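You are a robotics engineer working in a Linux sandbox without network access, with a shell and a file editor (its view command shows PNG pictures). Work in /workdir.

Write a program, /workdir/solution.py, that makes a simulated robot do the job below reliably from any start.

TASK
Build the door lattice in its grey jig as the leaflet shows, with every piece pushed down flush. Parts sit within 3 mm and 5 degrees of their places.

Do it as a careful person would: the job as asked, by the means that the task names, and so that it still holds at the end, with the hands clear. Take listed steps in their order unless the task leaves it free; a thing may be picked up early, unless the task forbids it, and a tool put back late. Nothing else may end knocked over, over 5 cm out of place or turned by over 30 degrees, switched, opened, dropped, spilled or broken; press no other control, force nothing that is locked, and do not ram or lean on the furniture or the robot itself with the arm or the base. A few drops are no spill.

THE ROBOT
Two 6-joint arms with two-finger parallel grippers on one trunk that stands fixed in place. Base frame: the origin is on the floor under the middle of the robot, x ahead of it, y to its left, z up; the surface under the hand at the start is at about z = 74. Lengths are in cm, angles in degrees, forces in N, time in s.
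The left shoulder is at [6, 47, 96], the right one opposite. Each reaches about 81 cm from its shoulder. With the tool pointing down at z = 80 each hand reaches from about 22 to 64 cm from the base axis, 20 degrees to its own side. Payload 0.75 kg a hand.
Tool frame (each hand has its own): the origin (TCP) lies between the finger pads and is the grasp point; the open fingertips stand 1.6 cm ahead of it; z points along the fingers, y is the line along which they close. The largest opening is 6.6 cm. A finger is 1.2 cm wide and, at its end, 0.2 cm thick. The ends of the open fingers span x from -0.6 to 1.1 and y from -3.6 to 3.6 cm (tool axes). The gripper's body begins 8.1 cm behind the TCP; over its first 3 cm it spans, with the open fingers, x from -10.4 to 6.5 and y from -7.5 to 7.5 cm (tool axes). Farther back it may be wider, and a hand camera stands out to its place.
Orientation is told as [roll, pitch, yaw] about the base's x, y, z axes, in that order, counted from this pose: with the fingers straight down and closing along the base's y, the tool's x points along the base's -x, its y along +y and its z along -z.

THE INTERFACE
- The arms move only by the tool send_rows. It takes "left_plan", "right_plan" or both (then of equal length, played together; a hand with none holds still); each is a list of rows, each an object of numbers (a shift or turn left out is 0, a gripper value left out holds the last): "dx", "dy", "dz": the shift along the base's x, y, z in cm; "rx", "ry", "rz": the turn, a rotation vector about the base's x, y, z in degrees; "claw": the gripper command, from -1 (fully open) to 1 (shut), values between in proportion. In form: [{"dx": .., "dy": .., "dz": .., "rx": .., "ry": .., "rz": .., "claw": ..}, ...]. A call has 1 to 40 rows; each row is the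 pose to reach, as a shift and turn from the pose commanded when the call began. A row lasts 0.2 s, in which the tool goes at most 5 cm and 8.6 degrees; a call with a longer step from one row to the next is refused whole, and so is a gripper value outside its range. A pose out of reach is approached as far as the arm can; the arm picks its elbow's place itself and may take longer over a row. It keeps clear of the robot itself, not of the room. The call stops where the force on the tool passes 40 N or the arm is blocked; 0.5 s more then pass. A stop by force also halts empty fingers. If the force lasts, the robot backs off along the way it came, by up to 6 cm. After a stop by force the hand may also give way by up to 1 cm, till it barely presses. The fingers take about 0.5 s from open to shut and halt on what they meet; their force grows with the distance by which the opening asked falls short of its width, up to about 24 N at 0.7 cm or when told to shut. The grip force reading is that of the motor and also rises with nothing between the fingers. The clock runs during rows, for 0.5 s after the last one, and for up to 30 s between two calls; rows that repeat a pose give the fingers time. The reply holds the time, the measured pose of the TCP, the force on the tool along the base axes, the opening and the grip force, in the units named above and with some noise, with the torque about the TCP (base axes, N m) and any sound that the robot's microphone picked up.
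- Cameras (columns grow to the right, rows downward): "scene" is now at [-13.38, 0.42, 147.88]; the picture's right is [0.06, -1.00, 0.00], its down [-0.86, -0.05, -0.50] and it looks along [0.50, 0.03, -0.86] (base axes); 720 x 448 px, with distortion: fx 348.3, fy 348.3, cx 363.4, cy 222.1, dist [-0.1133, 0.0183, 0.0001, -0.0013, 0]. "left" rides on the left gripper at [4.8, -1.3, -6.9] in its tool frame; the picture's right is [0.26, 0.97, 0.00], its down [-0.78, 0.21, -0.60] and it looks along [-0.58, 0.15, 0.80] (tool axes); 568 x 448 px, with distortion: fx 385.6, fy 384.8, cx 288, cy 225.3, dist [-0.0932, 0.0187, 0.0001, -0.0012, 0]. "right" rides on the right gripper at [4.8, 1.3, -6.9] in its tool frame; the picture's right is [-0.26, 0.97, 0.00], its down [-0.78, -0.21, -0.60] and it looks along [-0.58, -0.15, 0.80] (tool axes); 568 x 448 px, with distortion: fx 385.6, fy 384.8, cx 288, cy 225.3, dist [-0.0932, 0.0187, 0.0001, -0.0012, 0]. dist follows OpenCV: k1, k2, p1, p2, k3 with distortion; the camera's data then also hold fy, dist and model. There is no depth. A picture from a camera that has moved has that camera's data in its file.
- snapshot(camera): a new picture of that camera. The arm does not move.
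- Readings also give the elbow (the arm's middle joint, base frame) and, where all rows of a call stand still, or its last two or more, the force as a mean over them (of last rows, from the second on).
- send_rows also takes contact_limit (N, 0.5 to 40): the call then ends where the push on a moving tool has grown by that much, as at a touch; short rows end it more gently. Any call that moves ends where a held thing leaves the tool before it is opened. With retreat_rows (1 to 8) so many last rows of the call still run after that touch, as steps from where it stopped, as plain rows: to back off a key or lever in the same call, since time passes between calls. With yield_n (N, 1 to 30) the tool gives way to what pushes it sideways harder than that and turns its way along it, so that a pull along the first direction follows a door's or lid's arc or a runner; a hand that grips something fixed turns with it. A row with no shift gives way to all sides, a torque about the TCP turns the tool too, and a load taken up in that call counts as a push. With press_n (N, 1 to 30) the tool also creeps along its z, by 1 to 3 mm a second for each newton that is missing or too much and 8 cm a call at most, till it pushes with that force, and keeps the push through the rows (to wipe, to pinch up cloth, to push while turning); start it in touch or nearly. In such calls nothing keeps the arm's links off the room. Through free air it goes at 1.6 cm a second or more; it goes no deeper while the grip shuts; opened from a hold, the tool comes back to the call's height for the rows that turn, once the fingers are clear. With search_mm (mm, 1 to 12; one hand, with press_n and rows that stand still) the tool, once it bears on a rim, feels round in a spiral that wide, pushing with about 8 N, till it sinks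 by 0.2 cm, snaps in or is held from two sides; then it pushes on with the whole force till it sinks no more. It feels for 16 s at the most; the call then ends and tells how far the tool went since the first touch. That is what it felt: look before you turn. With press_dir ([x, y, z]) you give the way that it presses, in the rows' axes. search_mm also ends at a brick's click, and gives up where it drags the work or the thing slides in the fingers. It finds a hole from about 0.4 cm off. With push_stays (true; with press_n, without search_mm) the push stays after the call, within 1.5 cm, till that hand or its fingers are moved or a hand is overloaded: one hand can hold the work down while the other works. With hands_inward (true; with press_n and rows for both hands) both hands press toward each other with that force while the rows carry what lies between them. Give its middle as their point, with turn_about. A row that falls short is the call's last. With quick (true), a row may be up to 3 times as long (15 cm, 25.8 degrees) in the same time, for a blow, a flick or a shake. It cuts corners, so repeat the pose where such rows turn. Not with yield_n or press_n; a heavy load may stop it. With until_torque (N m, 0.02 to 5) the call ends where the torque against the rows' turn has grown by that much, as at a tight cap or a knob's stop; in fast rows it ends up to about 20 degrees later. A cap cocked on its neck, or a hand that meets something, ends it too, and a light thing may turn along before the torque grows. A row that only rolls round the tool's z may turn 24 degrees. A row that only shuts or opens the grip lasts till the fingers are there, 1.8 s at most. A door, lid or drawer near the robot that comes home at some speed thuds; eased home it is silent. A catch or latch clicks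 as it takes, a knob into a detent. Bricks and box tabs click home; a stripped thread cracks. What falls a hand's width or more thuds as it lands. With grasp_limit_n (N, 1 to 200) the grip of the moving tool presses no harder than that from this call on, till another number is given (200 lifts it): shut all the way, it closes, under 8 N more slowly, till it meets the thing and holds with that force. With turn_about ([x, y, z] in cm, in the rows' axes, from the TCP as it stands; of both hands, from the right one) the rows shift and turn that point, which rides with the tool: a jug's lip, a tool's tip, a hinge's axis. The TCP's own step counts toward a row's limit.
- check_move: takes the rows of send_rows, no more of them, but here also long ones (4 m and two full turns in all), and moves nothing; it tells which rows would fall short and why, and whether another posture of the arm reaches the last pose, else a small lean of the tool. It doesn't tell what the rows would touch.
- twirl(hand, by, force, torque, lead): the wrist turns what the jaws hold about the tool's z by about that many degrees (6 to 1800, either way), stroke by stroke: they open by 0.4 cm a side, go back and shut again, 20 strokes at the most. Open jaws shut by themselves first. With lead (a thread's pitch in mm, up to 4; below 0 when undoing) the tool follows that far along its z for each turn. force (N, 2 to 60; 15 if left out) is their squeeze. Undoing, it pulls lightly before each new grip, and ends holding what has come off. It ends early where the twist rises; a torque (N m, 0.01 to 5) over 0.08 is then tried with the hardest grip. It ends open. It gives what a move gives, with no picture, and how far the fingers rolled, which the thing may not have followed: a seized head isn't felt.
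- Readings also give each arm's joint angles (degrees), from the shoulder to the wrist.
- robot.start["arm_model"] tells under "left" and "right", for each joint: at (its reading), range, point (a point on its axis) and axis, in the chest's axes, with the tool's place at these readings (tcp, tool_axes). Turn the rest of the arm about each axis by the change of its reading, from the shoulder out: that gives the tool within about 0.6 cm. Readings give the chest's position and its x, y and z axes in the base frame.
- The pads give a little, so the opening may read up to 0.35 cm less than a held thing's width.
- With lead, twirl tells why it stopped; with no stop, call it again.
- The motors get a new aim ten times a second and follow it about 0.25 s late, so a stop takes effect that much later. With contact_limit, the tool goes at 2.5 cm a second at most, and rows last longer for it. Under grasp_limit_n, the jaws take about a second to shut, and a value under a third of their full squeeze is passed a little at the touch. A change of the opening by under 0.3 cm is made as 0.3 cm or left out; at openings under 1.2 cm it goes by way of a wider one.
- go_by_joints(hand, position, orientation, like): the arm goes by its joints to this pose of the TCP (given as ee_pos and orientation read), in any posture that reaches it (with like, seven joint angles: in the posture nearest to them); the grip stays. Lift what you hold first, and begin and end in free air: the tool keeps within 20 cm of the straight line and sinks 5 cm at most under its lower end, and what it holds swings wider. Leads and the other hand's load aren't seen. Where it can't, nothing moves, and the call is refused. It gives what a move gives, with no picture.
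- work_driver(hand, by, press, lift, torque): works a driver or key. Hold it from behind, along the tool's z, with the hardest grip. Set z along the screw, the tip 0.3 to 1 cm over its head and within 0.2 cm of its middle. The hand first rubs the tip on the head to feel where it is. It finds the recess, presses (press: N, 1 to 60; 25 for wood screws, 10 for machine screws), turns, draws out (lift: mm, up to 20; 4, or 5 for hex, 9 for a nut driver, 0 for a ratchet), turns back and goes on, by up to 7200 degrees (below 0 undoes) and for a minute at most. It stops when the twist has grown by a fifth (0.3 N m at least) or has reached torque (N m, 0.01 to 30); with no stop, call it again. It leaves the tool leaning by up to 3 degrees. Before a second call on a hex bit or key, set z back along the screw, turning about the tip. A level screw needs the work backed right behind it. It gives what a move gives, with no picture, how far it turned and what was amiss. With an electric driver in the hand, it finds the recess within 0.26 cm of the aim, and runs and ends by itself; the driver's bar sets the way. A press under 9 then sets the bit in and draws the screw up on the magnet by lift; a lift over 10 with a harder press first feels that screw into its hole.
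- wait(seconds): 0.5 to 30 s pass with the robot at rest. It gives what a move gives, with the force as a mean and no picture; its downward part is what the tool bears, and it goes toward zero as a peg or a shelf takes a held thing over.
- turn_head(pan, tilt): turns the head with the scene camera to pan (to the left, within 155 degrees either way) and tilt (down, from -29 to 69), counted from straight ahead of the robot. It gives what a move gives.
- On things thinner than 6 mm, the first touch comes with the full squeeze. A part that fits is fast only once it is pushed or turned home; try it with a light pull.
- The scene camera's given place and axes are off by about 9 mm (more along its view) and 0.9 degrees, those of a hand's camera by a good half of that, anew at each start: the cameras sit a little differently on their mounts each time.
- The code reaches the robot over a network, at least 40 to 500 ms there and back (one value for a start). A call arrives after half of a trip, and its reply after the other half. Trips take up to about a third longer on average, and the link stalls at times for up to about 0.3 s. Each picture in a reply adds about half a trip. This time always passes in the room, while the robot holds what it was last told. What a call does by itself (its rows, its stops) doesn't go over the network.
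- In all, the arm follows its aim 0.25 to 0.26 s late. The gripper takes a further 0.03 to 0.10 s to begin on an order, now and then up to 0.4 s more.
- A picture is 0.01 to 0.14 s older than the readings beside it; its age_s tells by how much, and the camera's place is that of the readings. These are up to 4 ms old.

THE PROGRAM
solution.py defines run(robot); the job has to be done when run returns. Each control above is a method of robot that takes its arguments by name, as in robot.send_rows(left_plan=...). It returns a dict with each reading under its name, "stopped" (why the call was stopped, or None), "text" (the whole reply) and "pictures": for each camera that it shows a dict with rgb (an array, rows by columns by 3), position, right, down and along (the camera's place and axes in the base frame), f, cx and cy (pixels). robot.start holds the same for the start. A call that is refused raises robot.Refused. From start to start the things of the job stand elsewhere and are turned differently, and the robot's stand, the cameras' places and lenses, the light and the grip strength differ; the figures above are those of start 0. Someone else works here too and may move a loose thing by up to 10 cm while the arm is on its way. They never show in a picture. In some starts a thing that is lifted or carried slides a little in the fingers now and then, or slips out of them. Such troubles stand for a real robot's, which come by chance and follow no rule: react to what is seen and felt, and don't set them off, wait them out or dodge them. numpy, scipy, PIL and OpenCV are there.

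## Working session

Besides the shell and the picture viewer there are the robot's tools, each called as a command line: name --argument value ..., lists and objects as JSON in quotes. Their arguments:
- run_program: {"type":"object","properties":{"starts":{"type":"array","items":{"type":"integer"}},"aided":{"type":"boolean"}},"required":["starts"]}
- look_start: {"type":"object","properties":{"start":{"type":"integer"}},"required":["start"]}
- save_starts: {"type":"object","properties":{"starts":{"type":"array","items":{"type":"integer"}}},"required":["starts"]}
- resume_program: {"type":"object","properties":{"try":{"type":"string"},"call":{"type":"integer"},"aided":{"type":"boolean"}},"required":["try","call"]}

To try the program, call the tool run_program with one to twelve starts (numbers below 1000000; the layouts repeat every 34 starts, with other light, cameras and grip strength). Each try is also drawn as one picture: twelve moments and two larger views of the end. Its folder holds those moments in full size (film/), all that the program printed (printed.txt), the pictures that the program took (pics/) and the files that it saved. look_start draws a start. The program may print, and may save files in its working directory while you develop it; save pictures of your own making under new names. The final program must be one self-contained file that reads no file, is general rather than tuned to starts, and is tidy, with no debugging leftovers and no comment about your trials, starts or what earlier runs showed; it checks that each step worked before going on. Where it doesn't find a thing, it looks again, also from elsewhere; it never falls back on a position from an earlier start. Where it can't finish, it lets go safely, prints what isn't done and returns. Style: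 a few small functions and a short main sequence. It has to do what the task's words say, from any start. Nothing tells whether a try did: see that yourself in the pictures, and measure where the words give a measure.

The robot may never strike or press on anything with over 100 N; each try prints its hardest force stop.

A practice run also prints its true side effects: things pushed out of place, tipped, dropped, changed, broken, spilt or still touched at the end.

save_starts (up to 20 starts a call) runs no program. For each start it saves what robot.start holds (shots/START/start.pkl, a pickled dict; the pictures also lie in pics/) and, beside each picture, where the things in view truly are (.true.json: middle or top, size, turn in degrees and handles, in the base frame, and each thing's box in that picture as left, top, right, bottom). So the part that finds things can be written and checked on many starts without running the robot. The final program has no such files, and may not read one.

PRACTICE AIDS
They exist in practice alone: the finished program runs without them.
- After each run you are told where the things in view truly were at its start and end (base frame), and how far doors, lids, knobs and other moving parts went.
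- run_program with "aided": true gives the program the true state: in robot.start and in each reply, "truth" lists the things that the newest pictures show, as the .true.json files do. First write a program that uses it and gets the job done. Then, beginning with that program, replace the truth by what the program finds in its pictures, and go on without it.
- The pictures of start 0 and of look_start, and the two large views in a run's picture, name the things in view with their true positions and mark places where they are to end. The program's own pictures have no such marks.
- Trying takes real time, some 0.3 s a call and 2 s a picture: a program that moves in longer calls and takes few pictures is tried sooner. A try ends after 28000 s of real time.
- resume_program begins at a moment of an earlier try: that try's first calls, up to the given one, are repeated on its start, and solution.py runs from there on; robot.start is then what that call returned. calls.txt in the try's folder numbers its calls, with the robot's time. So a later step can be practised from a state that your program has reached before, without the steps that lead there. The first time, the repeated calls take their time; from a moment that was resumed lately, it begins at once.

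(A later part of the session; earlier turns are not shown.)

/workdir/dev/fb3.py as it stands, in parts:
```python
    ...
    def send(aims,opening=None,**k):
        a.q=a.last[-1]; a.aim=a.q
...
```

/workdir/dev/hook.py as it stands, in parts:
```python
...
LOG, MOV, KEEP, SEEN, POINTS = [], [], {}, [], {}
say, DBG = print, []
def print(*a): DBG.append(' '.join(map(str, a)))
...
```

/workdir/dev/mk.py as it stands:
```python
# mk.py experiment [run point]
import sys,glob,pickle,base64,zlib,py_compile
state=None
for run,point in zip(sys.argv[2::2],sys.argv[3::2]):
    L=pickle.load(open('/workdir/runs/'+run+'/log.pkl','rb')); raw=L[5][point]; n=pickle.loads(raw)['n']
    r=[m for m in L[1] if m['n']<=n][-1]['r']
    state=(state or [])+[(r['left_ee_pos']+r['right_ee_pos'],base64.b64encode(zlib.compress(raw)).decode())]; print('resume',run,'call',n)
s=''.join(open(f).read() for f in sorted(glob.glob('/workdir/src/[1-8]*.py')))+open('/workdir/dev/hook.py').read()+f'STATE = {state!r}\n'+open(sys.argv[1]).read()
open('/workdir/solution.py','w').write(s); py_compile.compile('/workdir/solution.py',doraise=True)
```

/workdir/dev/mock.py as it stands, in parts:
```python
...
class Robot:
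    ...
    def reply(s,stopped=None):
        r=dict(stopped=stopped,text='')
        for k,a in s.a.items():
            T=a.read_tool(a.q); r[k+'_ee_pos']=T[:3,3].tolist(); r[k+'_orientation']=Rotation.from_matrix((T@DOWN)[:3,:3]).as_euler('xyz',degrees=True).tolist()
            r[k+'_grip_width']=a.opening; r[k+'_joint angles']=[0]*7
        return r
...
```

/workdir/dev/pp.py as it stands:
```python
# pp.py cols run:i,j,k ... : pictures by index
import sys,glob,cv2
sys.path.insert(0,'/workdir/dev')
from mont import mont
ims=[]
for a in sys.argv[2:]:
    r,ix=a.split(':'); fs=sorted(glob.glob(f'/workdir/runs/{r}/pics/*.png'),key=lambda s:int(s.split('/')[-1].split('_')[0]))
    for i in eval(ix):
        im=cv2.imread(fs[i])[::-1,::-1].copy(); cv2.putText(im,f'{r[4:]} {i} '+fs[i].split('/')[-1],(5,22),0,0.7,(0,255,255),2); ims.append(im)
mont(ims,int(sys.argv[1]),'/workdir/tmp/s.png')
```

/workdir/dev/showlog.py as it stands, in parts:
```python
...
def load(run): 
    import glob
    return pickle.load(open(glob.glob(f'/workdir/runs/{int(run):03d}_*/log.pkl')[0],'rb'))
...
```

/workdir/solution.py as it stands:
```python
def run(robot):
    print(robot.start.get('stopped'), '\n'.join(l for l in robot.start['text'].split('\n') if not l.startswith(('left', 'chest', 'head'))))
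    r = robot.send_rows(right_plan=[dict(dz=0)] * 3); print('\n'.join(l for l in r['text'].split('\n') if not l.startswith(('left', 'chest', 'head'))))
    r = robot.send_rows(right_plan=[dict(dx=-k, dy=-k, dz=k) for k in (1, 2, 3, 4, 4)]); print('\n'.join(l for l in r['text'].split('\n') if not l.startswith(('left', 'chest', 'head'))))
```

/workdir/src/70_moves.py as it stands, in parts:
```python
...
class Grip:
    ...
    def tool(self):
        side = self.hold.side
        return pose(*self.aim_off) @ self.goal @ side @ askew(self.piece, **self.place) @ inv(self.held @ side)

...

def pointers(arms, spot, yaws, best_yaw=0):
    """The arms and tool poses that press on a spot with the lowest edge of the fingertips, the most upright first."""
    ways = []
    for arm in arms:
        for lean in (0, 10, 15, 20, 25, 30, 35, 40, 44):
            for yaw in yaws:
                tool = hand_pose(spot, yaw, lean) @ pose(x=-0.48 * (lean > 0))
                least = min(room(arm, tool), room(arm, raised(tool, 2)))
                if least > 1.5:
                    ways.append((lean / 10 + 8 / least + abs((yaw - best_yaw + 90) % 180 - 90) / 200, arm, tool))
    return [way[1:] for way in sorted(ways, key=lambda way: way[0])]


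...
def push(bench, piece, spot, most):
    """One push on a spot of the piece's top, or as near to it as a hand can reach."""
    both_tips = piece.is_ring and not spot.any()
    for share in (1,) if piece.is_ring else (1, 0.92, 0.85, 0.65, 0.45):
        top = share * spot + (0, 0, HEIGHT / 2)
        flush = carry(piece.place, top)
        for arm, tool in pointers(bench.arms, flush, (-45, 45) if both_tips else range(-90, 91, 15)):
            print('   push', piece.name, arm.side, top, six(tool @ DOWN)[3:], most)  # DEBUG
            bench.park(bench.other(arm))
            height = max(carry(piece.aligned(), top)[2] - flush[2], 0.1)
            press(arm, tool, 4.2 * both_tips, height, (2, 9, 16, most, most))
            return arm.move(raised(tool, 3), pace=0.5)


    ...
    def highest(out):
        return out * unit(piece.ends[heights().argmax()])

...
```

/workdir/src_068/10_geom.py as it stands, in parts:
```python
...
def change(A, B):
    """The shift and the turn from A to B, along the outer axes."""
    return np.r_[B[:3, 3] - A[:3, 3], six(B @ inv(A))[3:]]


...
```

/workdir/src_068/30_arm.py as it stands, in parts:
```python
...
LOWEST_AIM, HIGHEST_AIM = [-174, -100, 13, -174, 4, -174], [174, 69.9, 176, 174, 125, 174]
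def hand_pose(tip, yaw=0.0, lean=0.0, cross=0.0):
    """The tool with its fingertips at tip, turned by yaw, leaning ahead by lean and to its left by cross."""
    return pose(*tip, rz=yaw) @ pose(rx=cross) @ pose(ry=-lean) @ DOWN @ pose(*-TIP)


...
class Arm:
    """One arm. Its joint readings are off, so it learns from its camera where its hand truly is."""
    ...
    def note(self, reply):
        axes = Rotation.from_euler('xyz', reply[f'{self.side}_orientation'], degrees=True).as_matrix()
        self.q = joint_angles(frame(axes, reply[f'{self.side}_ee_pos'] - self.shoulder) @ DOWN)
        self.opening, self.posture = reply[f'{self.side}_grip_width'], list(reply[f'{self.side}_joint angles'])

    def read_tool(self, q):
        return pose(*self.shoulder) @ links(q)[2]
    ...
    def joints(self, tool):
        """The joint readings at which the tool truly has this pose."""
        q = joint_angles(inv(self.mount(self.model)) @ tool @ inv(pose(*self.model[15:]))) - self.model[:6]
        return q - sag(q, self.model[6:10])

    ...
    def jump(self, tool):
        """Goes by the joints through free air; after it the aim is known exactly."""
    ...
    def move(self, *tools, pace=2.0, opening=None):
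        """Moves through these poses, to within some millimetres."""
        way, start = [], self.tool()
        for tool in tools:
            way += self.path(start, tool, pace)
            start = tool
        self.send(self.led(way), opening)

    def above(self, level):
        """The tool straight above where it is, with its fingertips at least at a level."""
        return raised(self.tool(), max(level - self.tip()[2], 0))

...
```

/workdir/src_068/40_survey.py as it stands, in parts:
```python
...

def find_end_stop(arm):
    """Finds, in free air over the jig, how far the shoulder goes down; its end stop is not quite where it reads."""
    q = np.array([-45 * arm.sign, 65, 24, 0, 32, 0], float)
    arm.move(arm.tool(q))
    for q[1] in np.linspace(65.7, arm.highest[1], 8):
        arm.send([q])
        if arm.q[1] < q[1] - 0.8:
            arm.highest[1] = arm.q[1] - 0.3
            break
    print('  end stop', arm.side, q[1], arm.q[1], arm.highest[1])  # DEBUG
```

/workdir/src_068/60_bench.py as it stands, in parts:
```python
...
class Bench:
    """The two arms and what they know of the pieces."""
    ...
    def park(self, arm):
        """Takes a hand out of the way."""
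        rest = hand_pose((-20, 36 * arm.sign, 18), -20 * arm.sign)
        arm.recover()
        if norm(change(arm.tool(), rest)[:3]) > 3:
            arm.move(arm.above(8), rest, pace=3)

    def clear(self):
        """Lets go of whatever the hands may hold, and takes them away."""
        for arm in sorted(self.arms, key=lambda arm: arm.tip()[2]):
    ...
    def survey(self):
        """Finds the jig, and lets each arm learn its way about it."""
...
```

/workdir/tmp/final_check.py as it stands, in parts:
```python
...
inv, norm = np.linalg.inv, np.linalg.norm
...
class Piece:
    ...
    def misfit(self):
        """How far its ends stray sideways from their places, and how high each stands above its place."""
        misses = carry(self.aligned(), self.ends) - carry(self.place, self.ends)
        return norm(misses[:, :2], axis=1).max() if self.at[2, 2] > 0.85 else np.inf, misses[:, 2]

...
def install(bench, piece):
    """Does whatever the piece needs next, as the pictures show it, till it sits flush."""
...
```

```bash
cd /workdir; cp tmp/solution_069.py solution.py; awk 'NR>=1030{printf "%s:%.1f%s ",$1,$2-p,($4=="snapshot"?"S":"")} {p=$2}' runs/069_start24/calls.txt; echo; python3 - <<'E'
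S=[l.split()[0] for l in open('/workdir/runs/069_start24/calls.txt') if 'snapshot' in l]
print(*[f'{i+3}:{s}' for i,s in enumerate(S) if 1030<int(s)])
E
python3 dev/pp.py 4 '069_start24:range(248,260)'
```

```text
1030:4.3 1031:2.5 1032:1.1 1033:0.1S 1034:1.4 1035:0.2S 1036:3.1 1037:1.9 1038:1.9 1039:2.5 1040:1.7 1041:1.1 1042:0.9 1043:3.6 1044:1.1 1045:1.1 1046:0.2S 1047:1.4 1048:0.2S 1049:2.8 1050:2.1 1051:2.1 1052:1.3 1053:1.0 1054:0.3S 1055:1.4 1056:0.1S 1057:2.5 1058:0.2S 1059:1.4 1060:0.1S 1061:2.5 1062:0.2S 1063:1.3 1064:0.2S 1065:2.4 1066:0.2S 1067:1.5 1068:0.2S 1069:2.5 1070:0.2S 1071:1.3 1072:0.2S 1073:2.4 1074:0.2S 1075:1.4 1076:0.2S 1077:2.5 1078:0.2S 1079:1.3 1080:0.2S 1081:3.6 1082:1.3 1083:1.1 1084:0.2S 1085:2.9 1086:1.7 1087:2.1 1088:1.9 1089:2.5 1090:2.1 1091:2.5 1092:1.9 1093:1.5 1094:1.8 1095:1.2 1096:0.9 1097:4.1 1098:1.2 1099:2.4 1100:1.1 1101:0.2S 1102:1.4 1103:0.2S 1104:2.8 1105:2.1 1106:2.1 1107:1.3 1108:1.2 1109:0.2S 1110:1.4 1111:0.2S 1112:2.4 1113:0.2S 1114:1.3 1115:0.2S 1116:2.4 1117:0.2S 1118:1.4 1119:0.2S 1120:2.4 1121:0.2S 1122:1.4 1123:0.2S 1124:2.4 1125:0.2S 1126:1.3 1127:0.2S 1128:2.5 1129:0.2S 1130:1.4 1131:0.2S 1132:2.4 1133:0.2S 1134:1.4 1135:0.1S 1136:4.8 1137:1.3 1138:1.1 1139:0.2S 1140:2.6 1141:1.5 1142:2.1 1143:2.0 1144:2.7 1145:2.1 1146:1.3 1147:1.4 1148:1.0 1149:2.5 1150:1.1 1151:0.2S 1152:1.4 1153:0.2S 1154:2.8 1155:2.1 1156:2.1 1157:1.4 1158:1.0 1159:0.2S 1160:1.5 1161:0.2S 1162:2.4 1163:0.2S 1164:1.4 1165:0.1S 1166:2.4 1167:0.2S 1168:1.4 1169:0.2S 1170:2.4 1171:0.2S 1172:1.4 1173:0.2S 1174:2.5 1175:0.1S 1176:1.4 1177:0.2S 1178:2.4 1179:0.2S 1180:1.3 1181:0.2S 1182:2.4 1183:0.2S 1184:1.3 1185:0.2S 1186:4.8 1187:1.3 1188:1.1 1189:0.2S 1190:2.7 1191:1.7 1192:2.1 1193:1.9 1194:2.3 1195:1.5 1196:1.8 1197:0.9 1198:2.5 1199:1.1 1200:0.2S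 1201:1.4 1202:0.1S 1203:2.3 1204:2.1 1205:2.1 1206:1.3 1207:1.1 1208:0.2S 1209:1.4 1210:0.2S 1211:2.5 1212:0.2S 1213:1.4 1214:0.1S 1215:2.5 1216:0.2S 1217:1.4 1218:0.2S 1219:2.4 1220:0.2S 1221:1.4 1222:0.2S 1223:2.5 1224:0.2S 1225:1.4 1226:0.1S 1227:2.5 1228:0.2S 1229:1.4 1230:0.2S 1231:2.4 1232:0.2S 1233:1.4 1234:0.2S 1235:4.9 1236:1.3 1237:1.1 1238:0.2S 1239:2.6 1240:1.5 1241:1.7 1242:2.3 1243:2.1 1244:2.0 1245:2.3 1246:2.1 1247:1.7 1248:4.4 1249:4.3 1250:4.3 1251:1.7 1252:1.1 1253:1.2 1254:2.5 1255:1.1 1256:0.2S 1257:1.4 1258:0.1S 1259:3.3 1260:2.1 1261:2.2 1262:1.3 1263:1.1 1264:0.2S 1265:1.3 1266:0.2S 1267:2.5 1268:0.2S 1269:1.4 1270:0.2S 1271:2.4 1272:0.2S 1273:1.4 1274:0.2S 1275:2.5 1276:0.2S 1277:1.4 1278:0.2S 1279:2.4 1280:0.2S 1281:1.4 1282:0.2S 1283:2.5 1284:0.2S 1285:1.4 1286:0.1S 1287:2.5 1288:0.2S 1289:1.4 1290:0.1S 1291:4.9 1292:1.3 1293:1.1 1294:0.2S 1295:2.6 1296:1.9 1297:2.1 1298:2.3 1299:2.3 1300:1.9 1301:2.5 1302:1.6 1303:1.7 1304:1.9 1305:1.5 1306:1.8 1307:1.1 1308:0.9 1309:3.7 1310:0.9 1311:3.7 1312:1.1 1313:2.5 1314:1.1 1315:0.2S 1316:1.3 1317:0.2S 1318:2.9 1319:2.1 1320:2.1 1321:1.3 1322:1.1 1323:0.2S 1324:1.4 1325:0.2S 1326:2.4 1327:0.2S 1328:1.4 1329:0.2S 1330:2.4 1331:0.3S 1332:1.4 1333:0.2S 1334:2.3 1335:0.2S 1336:1.4 1337:0.2S 1338:2.5 1339:0.1S 1340:1.4 1341:0.2S 1342:2.4 1343:0.2S 1344:1.4 1345:0.1S 1346:2.5 1347:0.1S 1348:1.4 1349:0.2S 1350:2.1 1351:2.7 1352:1.3 1353:3.4 
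157:1033 158:1035 159:1046 160:1048 161:1054 162:1056 163:1058 164:1060 165:1062 166:1064 167:1066 168:1068 169:1070 170:1072 171:1074 172:1076 173:1078 174:1080 175:1084 176:1101 177:1103 178:1109 179:1111 180:1113 181:1115 182:1117 183:1119 184:1121 185:1123 186:1125 187:1127 188:1129 189:1131 190:1133 191:1135 192:1139 193:1151 194:1153 195:1159 196:1161 197:1163 198:1165 199:1167 200:1169 201:1171 202:1173 203:1175 204:1177 205:1179 206:1181 207:1183 208:1185 209:1189 210:1200 211:1202 212:1208 213:1210 214:1212 215:1214 216:1216 217:1218 218:1220 219:1222 220:1224 221:1226 222:1228 223:1230 224:1232 225:1234 226:1238 227:1256 228:1258 229:1264 230:1266 231:1268 232:1270 233:1272 234:1274 235:1276 236:1278 237:1280 238:1282 239:1284 240:1286 241:1288 242:1290 243:1294 244:1315 245:1317 246:1323 247:1325 248:1327 249:1329 250:1331 251:1333 252:1335 253:1337 254:1339 255:1341 256:1343 257:1345 258:1347 259:1349
```

View /workdir/tmp/s.png

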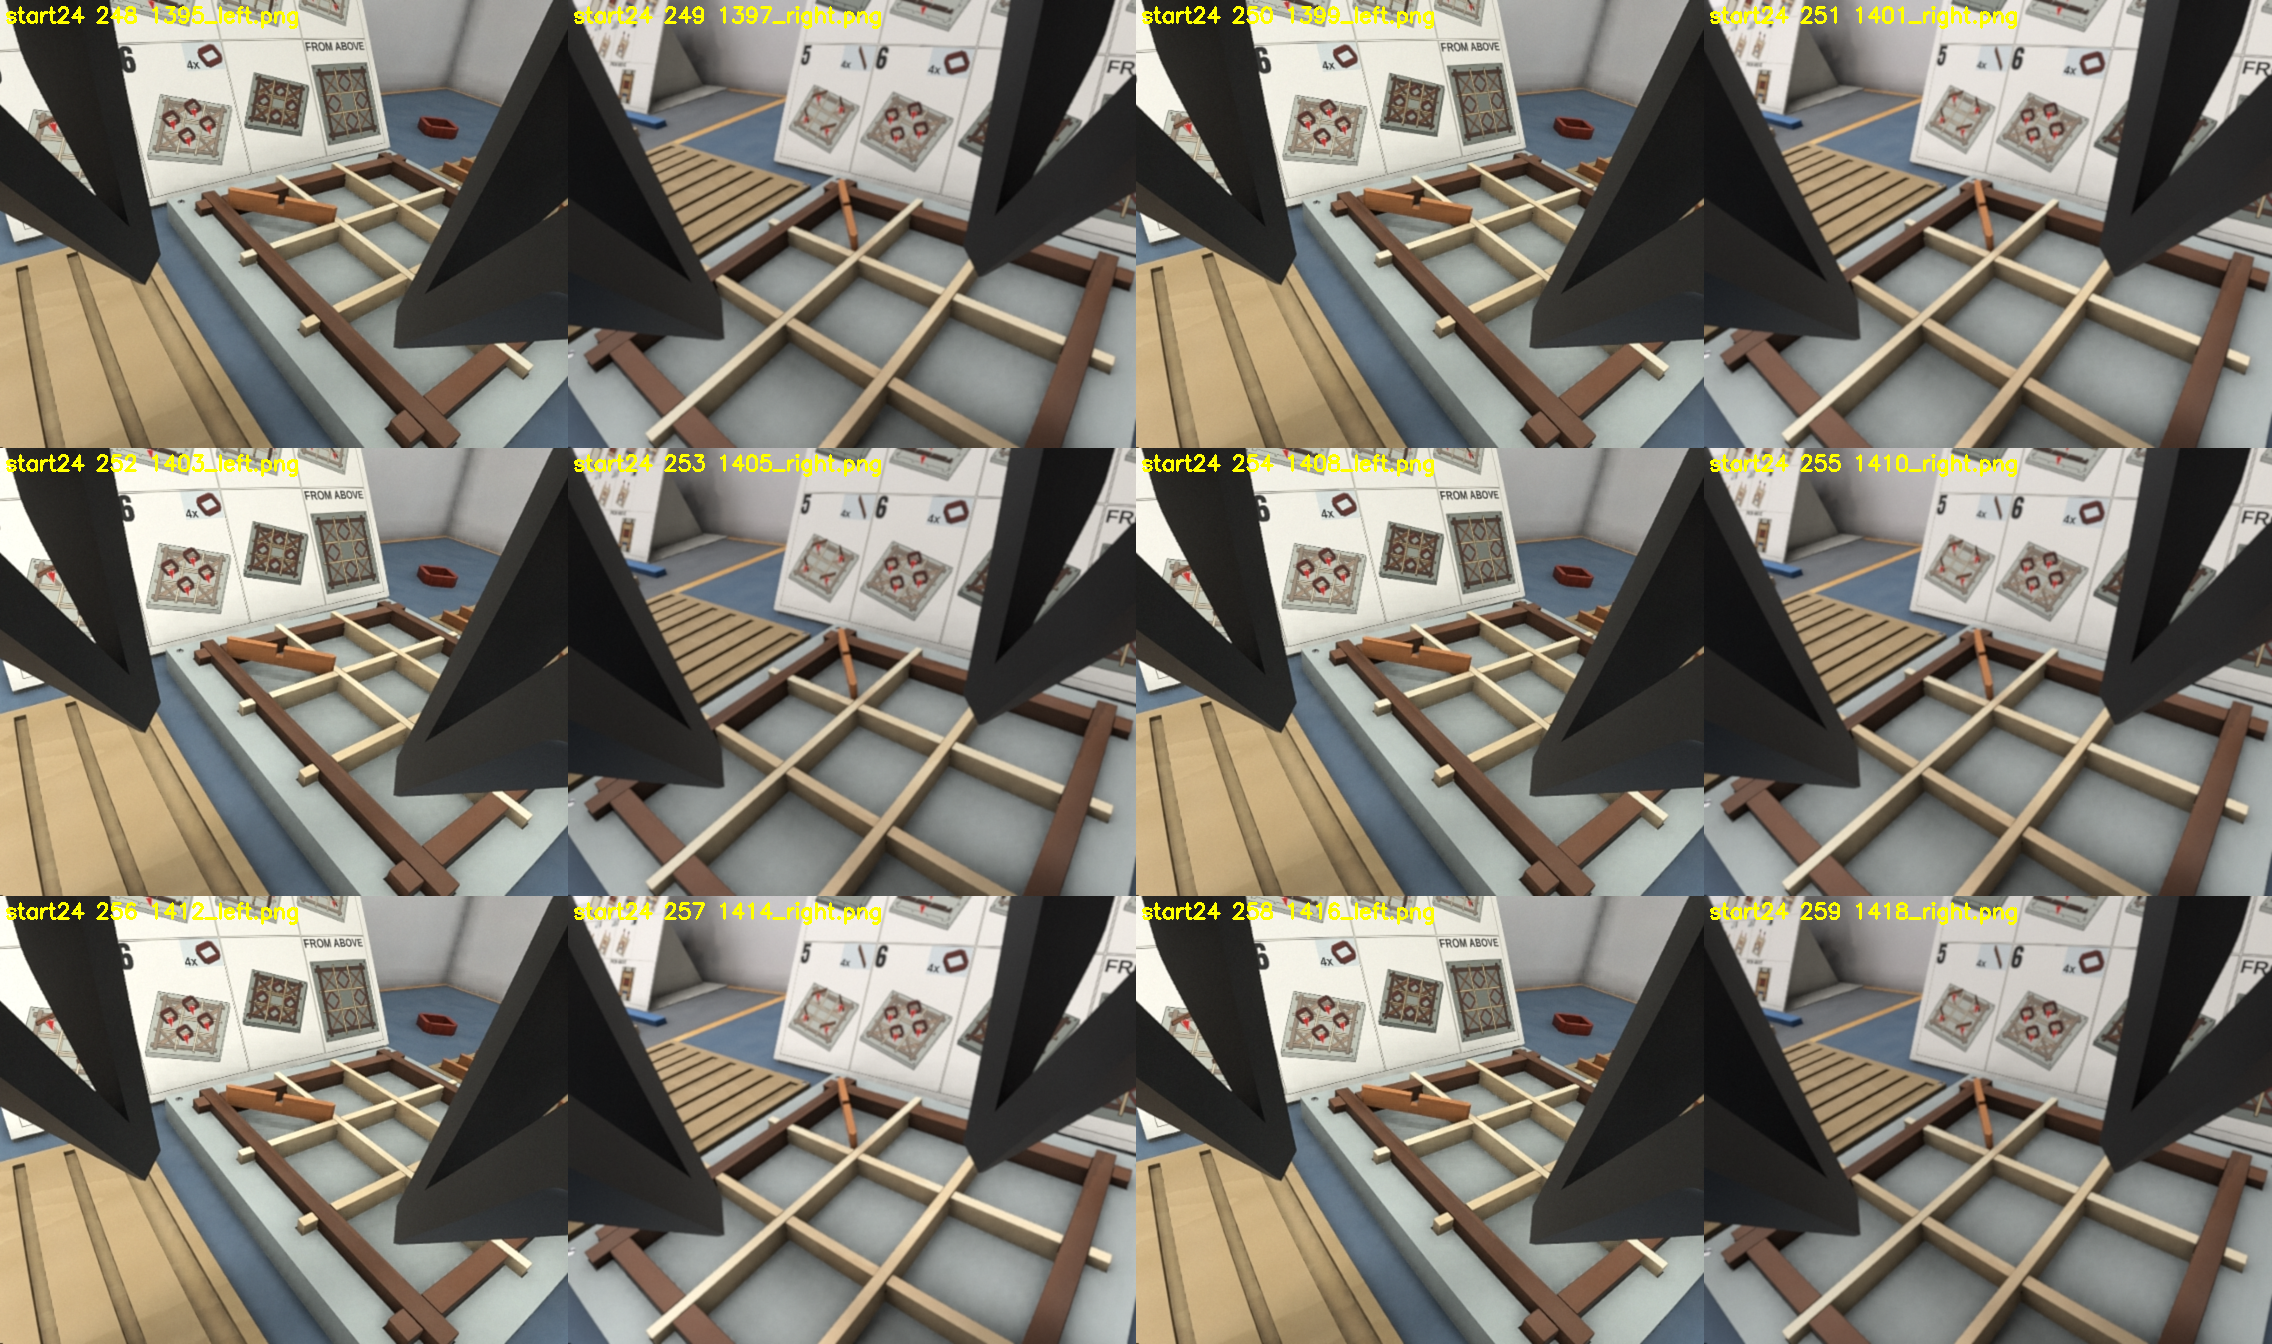

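```bash
cd /workdir; for r in runs/068_start21 runs/069_*; do echo -n "$r  "; awk 'NR>=23&&NR<=66{printf "%.1f%s ",$2-p,($4=="snapshot"?"S":"")} {p=$2}' $r/calls.txt; echo; done; grep -H "end stop" runs/0[56]*/dbg.txt | awk '{printf "%s %s %.1f %.2f %.1f\n",substr($1,6,12),$4,$5,$6,$7}' | sort -k4 -n | awk 'NR<=30||NR%12==0'; python3 - <<'E'
import json,glob,numpy as np
np.set_printoptions(precision=2,suppress=True)
for r in sorted(glob.glob('/workdir/runs/069_*')):
    A=sorted(glob.glob(r+'/pics/*.json'),key=lambda s:int(s.split('/')[-1].split('_')[0]))
    print(r[-7:],np.array(json.load(open(A[4]))['position']),np.array(json.load(open(A[22]))['position']),A[22][-14:])
E
```

```text
runs/068_start21  0.2S 6.8 1.0 1.0 1.0 1.0 0.9 1.1 0.9 1.0 4.4 4.0 1.4 0.2S 1.7 0.2S 2.5 0.4S 2.8 0.2S 3.3 0.3S 4.8 0.3S 4.2 0.2S 3.3 0.3S 2.6 0.3S 5.8 1.1 1.0 0.9 1.0 1.0 1.0 0.9 1.0 4.6 2.7 1.1 0.2S 3.4 
runs/069_start22  0.4S 5.4 1.0 1.1 1.4 1.1 1.0 1.1 1.2 1.1 4.5 4.0 1.5 0.3S 1.8 0.3S 2.8 0.4S 2.9 0.3S 3.3 0.4S 4.9 0.4S 4.4 0.3S 3.4 0.4S 2.9 0.4S 6.0 1.0 1.1 1.2 1.3 1.2 1.0 5.2 1.8 2.3 1.2 0.4S 3.5 2.5 
runs/069_start23  0.1S 5.9 0.9 0.9 0.9 1.0 0.9 0.9 0.9 0.9 4.4 3.9 1.3 0.2S 1.6 0.2S 2.3 0.2S 2.6 0.3S 3.2 0.2S 4.7 0.2S 4.1 0.2S 3.3 0.2S 2.8 0.3S 5.9 0.9 1.0 0.9 0.9 0.9 0.9 0.9 0.9 4.6 2.6 1.2 0.2S 3.3 
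runs/069_start24  0.2S 5.3 0.9 4.2 3.9 1.3 0.2S 1.5 0.2S 2.3 0.2S 2.5 0.2S 3.0 0.2S 12.3 0.1S 4.1 0.3S 3.2 0.2S 3.1 0.2S 5.8 0.9 1.0 0.9 0.9 0.9 1.0 0.9 1.0 4.7 2.6 1.1 0.2S 3.3 1.9 1.7 2.1 2.1 2.1 1.5 4.9 
runs/069_start25  0.3S 5.4 1.0 0.9 1.0 1.5 1.0 1.0 1.1 0.9 4.4 4.0 1.4 0.3S 1.7 0.3S 2.4 0.3S 2.6 0.3S 3.2 0.3S 4.8 0.3S 4.1 0.3S 3.6 0.3S 2.8 0.3S 5.8 1.0 1.0 1.0 1.2 1.0 1.1 1.0 0.9 4.6 2.8 1.2 0.2S 3.4 
runs/069_start26  0.3S 5.3 1.1 1.2 1.0 1.1 1.0 1.1 4.3 4.0 1.5 0.3S 1.7 0.3S 2.6 0.4S 2.9 0.3S 3.3 0.3S 4.9 0.4S 4.3 0.3S 3.6 0.4S 2.8 0.3S 5.9 1.1 1.2 1.1 1.3 1.0 1.0 1.0 1.1 4.6 2.9 1.3 0.4S 3.4 2.3 2.4 
runs/069_start27  0.1S 5.3 0.7 0.8 1.1 0.7 0.8 0.9 0.9 0.8 4.2 3.6 1.1 0.1S 1.4 0.0S 2.2 0.1S 2.4 0.1S 2.9 0.0S 4.5 0.0S 3.9 0.0S 3.1 0.0S 2.5 0.0S 5.7 0.8 0.7 0.9 0.8 0.7 0.8 0.8 0.7 4.4 2.5 1.0 0.1S 3.1 
runs/069_start28  0.3S 5.2 1.0 1.2 1.0 1.0 1.0 1.0 1.0 1.0 4.3 4.0 1.5 0.3S 1.7 0.3S 2.5 0.3S 3.0 0.3S 3.1 0.4S 4.8 0.3S 4.3 0.3S 3.5 0.3S 2.8 0.4S 6.1 1.1 1.0 1.1 1.0 1.1 1.1 1.0 1.0 4.7 2.6 1.2 0.3S 3.4 
runs/069_start29  0.0S 5.1 0.7 0.8 0.7 0.8 0.8 0.8 0.7 0.8 4.2 3.8 1.1 0.1S 1.3 0.1S 2.1 0.0S 2.4 0.1S 7.4 0.1S 4.4 0.1S 4.0 0.0S 3.0 0.1S 2.4 0.0S 5.7 0.8 0.7 0.8 0.7 0.8 0.7 0.8 0.8 4.3 2.5 1.0 0.0S 3.1 
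runs/069_start30  0.3S 5.5 1.2 1.1 1.0 1.0 1.0 1.1 0.9 1.0 4.5 4.0 1.4 0.3S 1.8 0.3S 2.5 0.3S 2.7 0.3S 3.3 0.3S 4.9 0.2S 4.3 0.3S 3.4 0.2S 2.8 0.3S 5.8 1.1 1.0 1.0 1.0 1.0 1.0 1.0 1.0 4.6 2.8 1.2 0.3S 3.4 
runs/069_start31  0.1S 14.5 1.0 0.8 0.9 0.9 0.8 0.9 0.8 0.9 4.3 3.6 1.3 0.2S 1.5 0.1S 2.6 0.1S 2.7 0.1S 3.1 0.2S 4.6 0.1S 4.1 0.2S 3.2 0.1S 2.8 0.2S 5.8 0.9 0.8 0.9 0.9 0.8 0.9 0.9 0.8 4.6 2.4 1.0 0.1S 3.3 
runs/069_start32  0.5S 9.4 1.1 1.1 1.2 1.2 1.1 1.3 1.1 1.1 4.4 4.1 1.6 0.4S 1.9 0.4S 2.7 0.4S 2.9 0.4S 3.3 0.5S 4.9 0.4S 4.5 0.4S 3.6 0.4S 3.0 0.4S 6.2 1.2 1.1 1.1 1.2 1.2 1.1 1.3 4.8 2.8 1.4 0.4S 3.6 2.1 
runs/069_start33  0.5S 6.1 1.6 1.1 1.2 1.2 1.3 1.2 1.2 1.2 4.6 4.0 1.6 0.4S 1.9 0.5S 2.9 0.5S 3.0 0.4S 3.4 0.4S 5.2 0.4S 4.5 0.4S 3.5 0.5S 3.0 0.5S 5.9 1.1 1.2 1.1 1.2 1.2 1.1 1.1 1.3 4.7 3.2 1.5 0.4S 3.7 
059_start119 right 65.7 64.94 0.0
059_start119 left 65.7 65.36 0.0
059_start116 left 65.7 65.39 0.0
059_start142 left 66.3 65.89 0.0
059_start139 left 66.3 65.97 0.0
061_start150 right 68.1 67.21 66.9
059_start116 right 68.1 67.31 0.0
061_start116 right 68.7 67.38 67.1
055_start105 right 68.1 67.71 0.0
059_start141 right 68.1 67.74 0.0
055_start73/ right 68.1 67.79 0.0
055_start105 left 68.1 67.80 0.0
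055_start107 right 68.7 67.80 0.0
061_start152 right 68.7 67.89 67.6
061_start141 right 69.3 68.14 67.8
063_start175 right 69.3 68.39 68.1
062_start153 left 69.9 69.09 68.8
059_start143 left 69.9 69.11 0.0
063_start177 left 69.9 69.15 69.9
066_start172 left 69.9 69.16 69.9
059_start138 left 69.9 69.26 0.0
063_start172 left 69.9 69.38 69.9
062_start172 left 69.9 69.42 69.9
066_start180 right 69.9 69.68 69.9
063_start176 left 69.9 69.72 69.9
059_start144 left 69.9 69.80 0.0
059_start117 right 69.9 69.86 0.0
055_start107 left 69.9 69.89 0.0
061_start147 right 69.9 69.94 69.9
062_start155 right 69.9 69.97 69.9
061_start150 left 69.9 70.09 69.9
061_start142 left 69.9 70.21 69.9
061_start146 right 69.9 70.35 69.9
061_start147 left 69.9 70.40 69.9
061_start149 right 69.9 70.54 69.9
063_start175 left 69.9 70.76 69.9
start22 [45.5   7.58 97.69] [38.3  25.82 90.24] /082_left.json
start23 [45.14  6.89 97.74] [39.58 25.04 89.06] /080_left.json
start24 [42.15  7.48 97.58] [39.55 25.97 88.85] /071_left.json
start25 [43.32  8.63 97.69] [38.63 25.05 90.09] /080_left.json
start26 [43.    9.04 97.96] [39.1  24.3  89.12] /082_left.json
start27 [41.24  7.8  97.78] [39.22 25.75 89.67] /078_left.json
start28 [42.85  7.82 97.75] [38.65 25.72 89.35] /081_left.json
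start29 [43.45  8.54 97.69] [39.1  25.81 90.38] /080_left.json
start30 [41.88  8.75 97.76] [40.27 24.24 89.33] /081_left.json
start31 [42.34  7.38 97.67] [38.85 25.68 90.16] /080_left.json
start32 [41.34  7.86 97.65] [38.83 24.97 89.91] /083_left.json
start33 [43.42  6.33 97.82] [39.68 24.85 89.7 ] /084_left.json
```

```bash
cd /workdir; cat > dev/e31.py <<'E'
def main(robot):
    b = Bench(robot)
    for arm in b.arms:
        arm.jump(hand_pose((36, 38 * arm.sign, 96), -20 * arm.sign))
    for arm in b.arms:
        q = np.array([-45 * arm.sign, 62.6, 24, 0, 32, 0], float); out = []; seen = []
        try:
            arm.move(arm.tool(q)); out.append(f'{arm.q[1]:.1f} |')
            for q[1] in np.linspace(63.3, 69.9, 12):
                arm.send([q]); f = norm(MOV[-1]['r'][arm.side + '_wrist_force'])
                out.append(f'{arm.q[1]:.1f}({f:.0f})'); seen.append(arm.q[1])
                if f > 30 or len(seen) > 3 and seen[-1] - seen[-4] < 0.3: break
        except Trouble: out.append('STOP')
        say(arm.side[0], *out)
        for _ in range(2):
            with suppress(Trouble):
                arm.move(hand_pose((36, 38 * arm.sign, 96), -20 * arm.sign), pace=3); break
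        say('   park', change(hand_pose((36, 38 * arm.sign, 96), -20 * arm.sign), arm.tool())[:3])
E
python3 dev/mk.py dev/e31.py
```

```text
(no output)
```

run_program --starts '[24,22,26,32,119,116,150,141,177,172,153,175]'

```text
start 24: the program ran to its end; ended at 46 s after 30 calls; force stops 0; side effects: none; picture: runs/073_start24/film.png
truly, at the start (base frame, cm): 
truly, at the end (base frame, cm): 
l 63.3 | 63.4(5) 63.6(4) 64.8(19) 65.0(4) 65.8(8) 66.4(4) 66.9(4) 67.2(13) 67.4(5) 68.6(17) 69.1(9) 70.0(16)
   park [ 0.16 -0.2   0.32]
r 62.4 | 62.5(6) 63.5(12) 64.7(20) 65.3(3) 65.1(3) 66.0(16) 67.2(19) 68.1(12) 68.1(3) 69.0(19) 69.4(14) 69.7(4)
   park [0.07 0.04 0.62]

start 22: the program ran to its end; ended at 46 s after 25 calls; force stops 0; side effects: none; picture: runs/073_start22/film.png
truly, at the start (base frame, cm): 
truly, at the end (base frame, cm): 
l 62.2 | 63.9(4) 64.8(5) 66.3(10) 66.6(9) 67.4(17) 67.4(7) 67.7(10) 67.6(3)
   park [0.14 0.03 0.45]
r 61.3 | 63.4(4) 63.2(7) 63.7(11) 64.2(17) 66.0(13) 66.5(18) 67.0(4) 67.8(22) 67.8(6) 67.8(13) 67.7(22)
   park [ 0.38  0.24 -0.13]

start 26: the program ran to its end; ended at 49 s after 28 calls; force stops 0; side effects: none; picture: runs/073_start26/film.png
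truly, at the start (base frame, cm): 
truly, at the end (base frame, cm): 
l 64.5 | 66.2(5) 66.5(3) 66.5(8) 66.7(6) 67.2(3) 67.5(5) 68.2(18) 67.9(5) 67.9(12) 67.9(25)
   park [ 0.05 -0.21  0.57]
r 62.2 | 63.4(4) 64.3(7) 65.2(17) 65.6(9) 65.9(4) 66.4(3) 66.8(3) 67.8(15) 68.1(5) 68.9(15) 70.5(17) 69.9(6)
   park [-0.04 -0.1   0.25]

start 32: the program ran to its end; ended at 54 s after 30 calls; force stops 0; side effects: none; picture: runs/073_start32/film.png
truly, at the start (base frame, cm): 
truly, at the end (base frame, cm): 
l 62.1 | 63.4(7) 63.7(3) 64.7(17) 65.5(19) 66.1(17) 66.2(4) 67.4(3) 68.1(15) 68.5(16) 69.4(18) 70.5(18) 70.4(7)
   park [ 0.14 -0.    0.4 ]
r 62.5 | 64.2(15) 64.8(4) 65.8(12) 65.9(6) 66.6(15) 67.2(4) 67.6(19) 67.9(8) 68.6(3) 68.4(28) 68.6(15) 68.5(16)
   park [ 0.14 -0.05  0.36]

start 119: the program ran to its end; ended at 37 s after 22 calls; force stops 0; side effects: none; picture: runs/073_start119/film.png
truly, at the start (base frame, cm): 
truly, at the end (base frame, cm): 
l 64.5 | 66.5(19) 66.3(8) 66.1(13) 66.2(8)
   park [ 0.03 -0.28  0.47]
r 60.9 | 63.0(6) 64.0(18) 65.5(17) 65.9(16) 66.4(6) 66.5(5) 66.6(3) 68.3(8) 68.6(7) 68.5(4) 70.2(18) 70.5(5)
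   park [-0.06  0.01  0.29]

start 116: the program ran to its end; ended at 48 s after 28 calls; force stops 1, the hardest at 40 N; side effects: none; picture: runs/073_start116/film.png
truly, at the start (base frame, cm): 
truly, at the end (base frame, cm): 
l 62.1 | 64.1(15) 64.3(6) 64.9(17) 66.3(5) 66.4(7) 67.4(16) 68.7(3) 68.6(15) 68.8(3) 70.0(20) 70.3(9) 70.3(4)
   park [ 0.16 -0.01  0.33]
r 61.6 | 62.5(3) 63.4(18) 65.3(17) 65.6(12) 66.0(16) 66.6(17) 67.1(13) 67.1(27) 67.2(29) STOP
   park [0.25 0.3  2.87]

start 150: the program ran to its end; ended at 44 s after 27 calls; force stops 0; side effects: none; picture: runs/073_start150/film.png
truly, at the start (base frame, cm): 
truly, at the end (base frame, cm): 
l 62.9 | 63.7(5) 64.0(15) 64.7(3) 65.6(17) 66.2(12) 67.2(3) 68.2(2) 68.5(15) 68.4(3) 69.0(4) 70.0(16) 70.1(3)
   park [ 0.1  -0.07  0.35]
r 63.4 | 64.7(4) 64.5(5) 65.2(17) 66.3(17) 66.5(4) 67.0(16) 67.2(14) 67.2(21) 67.1(34)
   park [0.08 0.1  0.18]

start 141: the program ran to its end; ended at 50 s after 28 calls; force stops 0; side effects: none; picture: runs/073_start141/film.png
truly, at the start (base frame, cm): 
truly, at the end (base frame, cm): 
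l 62.1 | 63.5(4) 64.8(16) 65.2(13) 65.8(15) 65.9(3) 67.2(17) 67.2(3) 68.1(2) 69.1(17) 69.9(16) 69.7(2) 70.3(8)
   park [ 0.06 -0.1   0.37]
r 62.0 | 64.4(3) 65.3(18) 65.1(3) 66.2(18) 66.7(9) 66.6(17) 68.0(20) 68.2(6) 67.9(27) 67.7(35)
   park [ 0.1  -0.1   0.26]

start 177: the program ran to its end; ended at 45 s after 22 calls; force stops 0; side effects: none; picture: runs/073_start177/film.png
truly, at the start (base frame, cm): 
truly, at the end (base frame, cm): 
l 64.1 | 67.6(2) 67.8(16) 67.6(14) 67.7(20)
   park [-0.02  0.07  0.47]
r 63.4 | 64.2(5) 65.3(4) 65.4(14) 65.8(10) 66.2(6) 66.9(17) 67.8(3) 68.6(16) 69.0(17) 70.0(8) 70.1(2) 70.2(11)
   park [0.03 0.15 0.32]

start 172: the program ran to its end; ended at 45 s after 29 calls; force stops 0; side effects: none; picture: runs/073_start172/film.png
truly, at the start (base frame, cm): 
truly, at the end (base frame, cm): 
l 62.1 | 63.0(4) 64.0(17) 64.6(17) 65.8(4) 65.9(4) 67.4(17) 68.2(17) 68.8(17) 68.9(15) 68.7(30) 69.0(13)
   park [0.04 0.1  0.36]
r 61.9 | 63.7(10) 64.3(14) 65.3(15) 66.0(19) 66.1(4) 66.1(5) 67.0(11) 67.5(8) 68.7(19) 69.4(16) 69.8(10) 69.9(5)
   park [0.06 0.06 0.46]

start 153: the program ran to its end; ended at 48 s after 30 calls; force stops 0; side effects: none; picture: runs/073_start153/film.png
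truly, at the start (base frame, cm): 
truly, at the end (base frame, cm): 
l 62.4 | 64.2(3) 64.7(16) 65.4(6) 65.6(2) 65.9(3) 66.6(3) 67.4(17) 68.4(16) 69.1(10) 69.2(14) 69.3(5) 69.3(31)
   park [ 0.07 -0.23  0.35]
r 62.6 | 65.2(17) 65.5(16) 65.7(1) 65.8(9) 66.4(15) 67.2(18) 67.7(10) 68.6(17) 68.9(15) 69.5(2) 70.1(16) 70.4(3)
   park [0.05 0.03 0.38]

start 175: the program ran to its end; ended at 43 s after 28 calls; force stops 0; side effects: none; picture: runs/073_start175/film.png
truly, at the start (base frame, cm): 
truly, at the end (base frame, cm): 
l 61.5 | 62.8(3) 63.8(4) 63.8(7) 64.3(2) 65.0(9) 65.8(2) 67.0(11) 67.7(7) 68.3(2) 68.5(3) 68.6(4) 69.8(6)
   park [ 0.07 -0.11  0.39]
r 61.9 | 63.7(4) 64.0(18) 65.2(18) 65.8(16) 66.4(7) 66.6(5) 67.3(19) 67.9(2) 67.9(20) 68.0(39)
   park [0.23 0.03 0.25]
```

```bash
cd /workdir; python3 - <<'E'
def sub(p,old,new):
    s=open(p).read(); assert s.count(old)==1,(p,old); open(p,'w').write(s.replace(old,new))
sub('src/30_arm.py',"""list(reply[f'{self.side}_joint angles'])
""","""list(reply[f'{self.side}_joint angles'])
        self.load = norm(reply[f'{self.side}_wrist_force'])
""")
sub('src/40_survey.py',"""        arm.send([q])
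        if arm.q[1] < q[1] - 0.8:
            arm.highest[1] = arm.q[1] - 0.3
""","""        with suppress(Trouble):
            arm.send([q])
        if arm.stopped or q[1] > 68 and (arm.load > 25 or arm.q[1] < q[1] - 0.8):
            arm.highest[1] = max(arm.q[1], q[1] - 1.2) - 0.3
""")
sub('src/60_bench.py','''        """Takes a hand out of the way."""''','''        """Takes a hand out of the way; if it does not get there, its aim is set anew."""''')
sub('src/60_bench.py',"""            arm.move(arm.above(8), rest, pace=3)
""","""            arm.move(arm.above(8), rest, pace=3)
            if norm(change(arm.tool(), rest)[:3]) > 1.3:
                arm.jump(rest)
""")
sub('src/60_bench.py',"""            find_end_stop(arm)
            self.park(arm)
""","""            find_end_stop(arm)
            self.park(arm)
            arm.jump(arm.tool())
""")
sub('src/70_moves.py',"def pointers(arms, spot, yaws, best_yaw=0):","def pointers(arms, spot, yaws, best_yaw=0, margin=1.5):")
sub('src/70_moves.py',"                if least > 1.5:\n","                if least > margin:\n")
sub('src/70_moves.py',"    for share in (1,) if piece.is_ring else (1, 0.92, 0.85, 0.65, 0.45):\n","    for margin, share in product((1.5, 0), (1,) if piece.is_ring else (1, 0.92, 0.85, 0.65, 0.45)):\n")
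sub('src/70_moves.py',"(-45, 45) if both_tips else range(-90, 91, 15)):","(-45, 45) if both_tips else range(-90, 91, 15), margin=margin):")
E
cat > dev/fb4.py <<'E'
import sys,glob,pickle,os
src=''.join(open(f).read() for f in sorted(glob.glob('/workdir/src/[1-8]*.py')))
exec(src); np.set_printoptions(precision=1,suppress=True,linewidth=200)
for f in sorted(glob.glob('tmp/fb_*.pkl')):
    S=pickle.load(open(f,'rb')); arms=[]
    for d in S['arms']:
        a=Arm.__new__(Arm); vars(a).update(d); a.highest=np.array(HIGHEST_AIM); arms.append(a)
    out=[]
    for spot,yaws in (((6.6,6.6,.7),range(-90,91,15)),((7.2,7.2,.7),range(-90,91,15)),((7.2,-7.2,.7),range(-90,91,15)),((6.6,0,.7),(-45,45)),((10.2,10.2,.7),range(-90,91,15))):
        out.append(min([a.joints(t)[1] for a,t in pointers(arms,spot,yaws,margin=0)],default=99))
    print(f[7:-4],np.array(out))
E
python3 dev/fb4.py
cat > dev/e32.py <<'E'
def main(robot):
    b = Bench(robot); b.survey(); install(b, b.pieces[0])
    say([l[:70] for l in DBG if 'end stop' in l or l.startswith('bar') or 'STOP' in l or 'SAYS' in l], [m['n'] for m in MOV if m['name'] == 'go_by_joints'], b.pieces[0].misfit())
    say([l.split()[-1] for l in DBG if 'go up=0.3 tilt' in l])
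E
python3 dev/final.py tmp/final_check.py; python3 dev/mk.py dev/e32.py
```

```text
063_start147 [65.4 65.7 56.7 66.6 68.2]
063_start172 [62.3 62.5 56.6 66.2 64.1]
063_start173 [63.2 63.4 55.2 64.4 65.4]
063_start174 [63.4 63.8 55.7 64.7 65.7]
063_start175 [65.3 65.6 54.7 62.6 68. ]
063_start176 [64.4 64.7 56.8 66.9 66.9]
063_start177 [61.8 62.  55.  63.8 63.8]
066_start172 [62.2 62.4 56.5 66.1 64.1]
066_start178 [63.6 63.9 55.4 64.6 66. ]
066_start179 [62.6 62.9 56.  65.6 64.7]
066_start180 [64.7 65.  54.8 63.7 67.2]
070_start22 [63.1 63.4 54.5 62.1 65.4]
1786 lines; over 120: []
long functions [('cast', 24), ('insert', 25), ('carry_piece', 28), ('install', 23), ('__init__', 25)]
```

run_program --starts '[20,22,24,116,175,178]'

```text
start 20: the program ran to its end; ended at 237 s after 116 calls; force stops 0; side effects: none; picture: runs/074_start20/film.png
truly, at the start (base frame, cm): 
truly, at the end (base frame, cm): 
['  end stop left 69.9 69.71430123505579 69.9', '  end stop right 69.9 70.50320862261985 69.9', 'bar 1 left (0, 0, 0, 180, 10) [-19.    0.   -1.3] 18.7', 'bar 1 right (0, 11.3, 0.4, 90, 38) [10.2  0.  -0.1] 14.6'] [1, 2, 34, 64] (np.float64(0.0), array([0., 0.]))
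['0.3', '0.34', '0.26', '0.23']

start 22: the program ran to its end; ended at 224 s after 110 calls; force stops 0; side effects: none; picture: runs/074_start22/film.png
truly, at the start (base frame, cm): 
truly, at the end (base frame, cm): 
['  end stop left 69.30000000000001 68.43381959495021 68.13381959495021', '  end stop right 68.10000000000001 67.75599949019103 67.45599949019103', 'bar 1 left (0, 0, 0, 0, 10) [-19.    0.   -1.3] 18.9', 'bar 1 right (0, 11.3, 0.4, 90, 38) [10.2  0.  -0.1] 14.6'] [1, 2, 33, 60] (np.float64(0.0), array([0., 0.]))
['0.19']

start 24: the program ran to its end; ended at 227 s after 117 calls; force stops 0; side effects: none; picture: runs/074_start24/film.png
truly, at the start (base frame, cm): 
truly, at the end (base frame, cm): 
['  end stop left 69.9 69.46015430490144 69.9', '  end stop right 69.9 69.74089742455723 69.9', 'bar 1 left (0, 0, 0, 0, 10) [-19.    0.   -1.3] 19.0', 'bar 1 right (0, 11.3, 0.4, 90, 38) [10.2  0.  -0.1] 14.7'] [1, 2, 34, 64] (np.float64(0.0), array([0., 0.]))
['0.26', '0.36', '0.28', '0.32']

start 116: the program ran to its end; ended at 217 s after 109 calls; force stops 0; side effects: none; picture: runs/074_start116/film.png
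truly, at the start (base frame, cm): 
truly, at the end (base frame, cm): 
['  end stop left 69.9 69.91975211443652 69.9', '  end stop right 68.7 67.29404848680346 67.2', 'bar 1 left (0, 0, 0, 180, 10) [-19.    0.   -1.3] 18.7', 'bar 1 right (0, 11.3, 0.4, 90, 38) [10.2  0.  -0.1] 14.5'] [1, 2, 34, 62] (np.float64(0.0), array([0., 0.]))
['0.33', '0.06']

start 175: the program ran to its end; ended at 205 s after 111 calls; force stops 0; side effects: none; picture: runs/074_start175/film.png
truly, at the start (base frame, cm): 
truly, at the end (base frame, cm): 
['  end stop left 69.9 69.91784161962089 69.9', '  end stop right 69.30000000000001 68.49069093763276 68.19069093763277', 'bar 1 left (0, 0, 0, 0, 10) [-19.    0.   -1.3] 18.8', 'bar 1 right (0, 11.3, 0.4, 90, 38) [10.2  0.  -0.1] 14.5'] [1, 2, 34, 63] (np.float64(0.0), array([0., 0.]))
['0.29', '0.3', '0.21']

start 178: the program ran to its end; ended at 207 s after 110 calls; force stops 0; side effects: none; picture: runs/074_start178/film.png
truly, at the start (base frame, cm): 
truly, at the end (base frame, cm): 
['  end stop left 69.9 70.05544155667813 69.9', '  end stop right 69.9 70.48039479109579 69.9', 'bar 1 left (0, 0, 0, 0, 10) [-19.    0.   -1.3] 18.8', 'bar 1 right (0, 11.3, 0.4, 90, 38) [10.2  0.  -0.1] 14.6'] [1, 2, 34, 64] (np.float64(0.0), array([0., 0.]))
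['0.18']
```

```bash
cd /workdir; python3 dev/final.py; rm -rf src_075; cp -r src src_075; cp solution.py tmp/solution_075.py; grep -n "DEBUG\|checkpoint\|keep(\|open(\|truth" solution.py | head; ls runs | grep -E "start10[01][0-9]$"
```

```text
1786 lines; over 120: []
long functions [('cast', 24), ('insert', 25), ('carry_piece', 28), ('install', 23), ('__init__', 25)]
```

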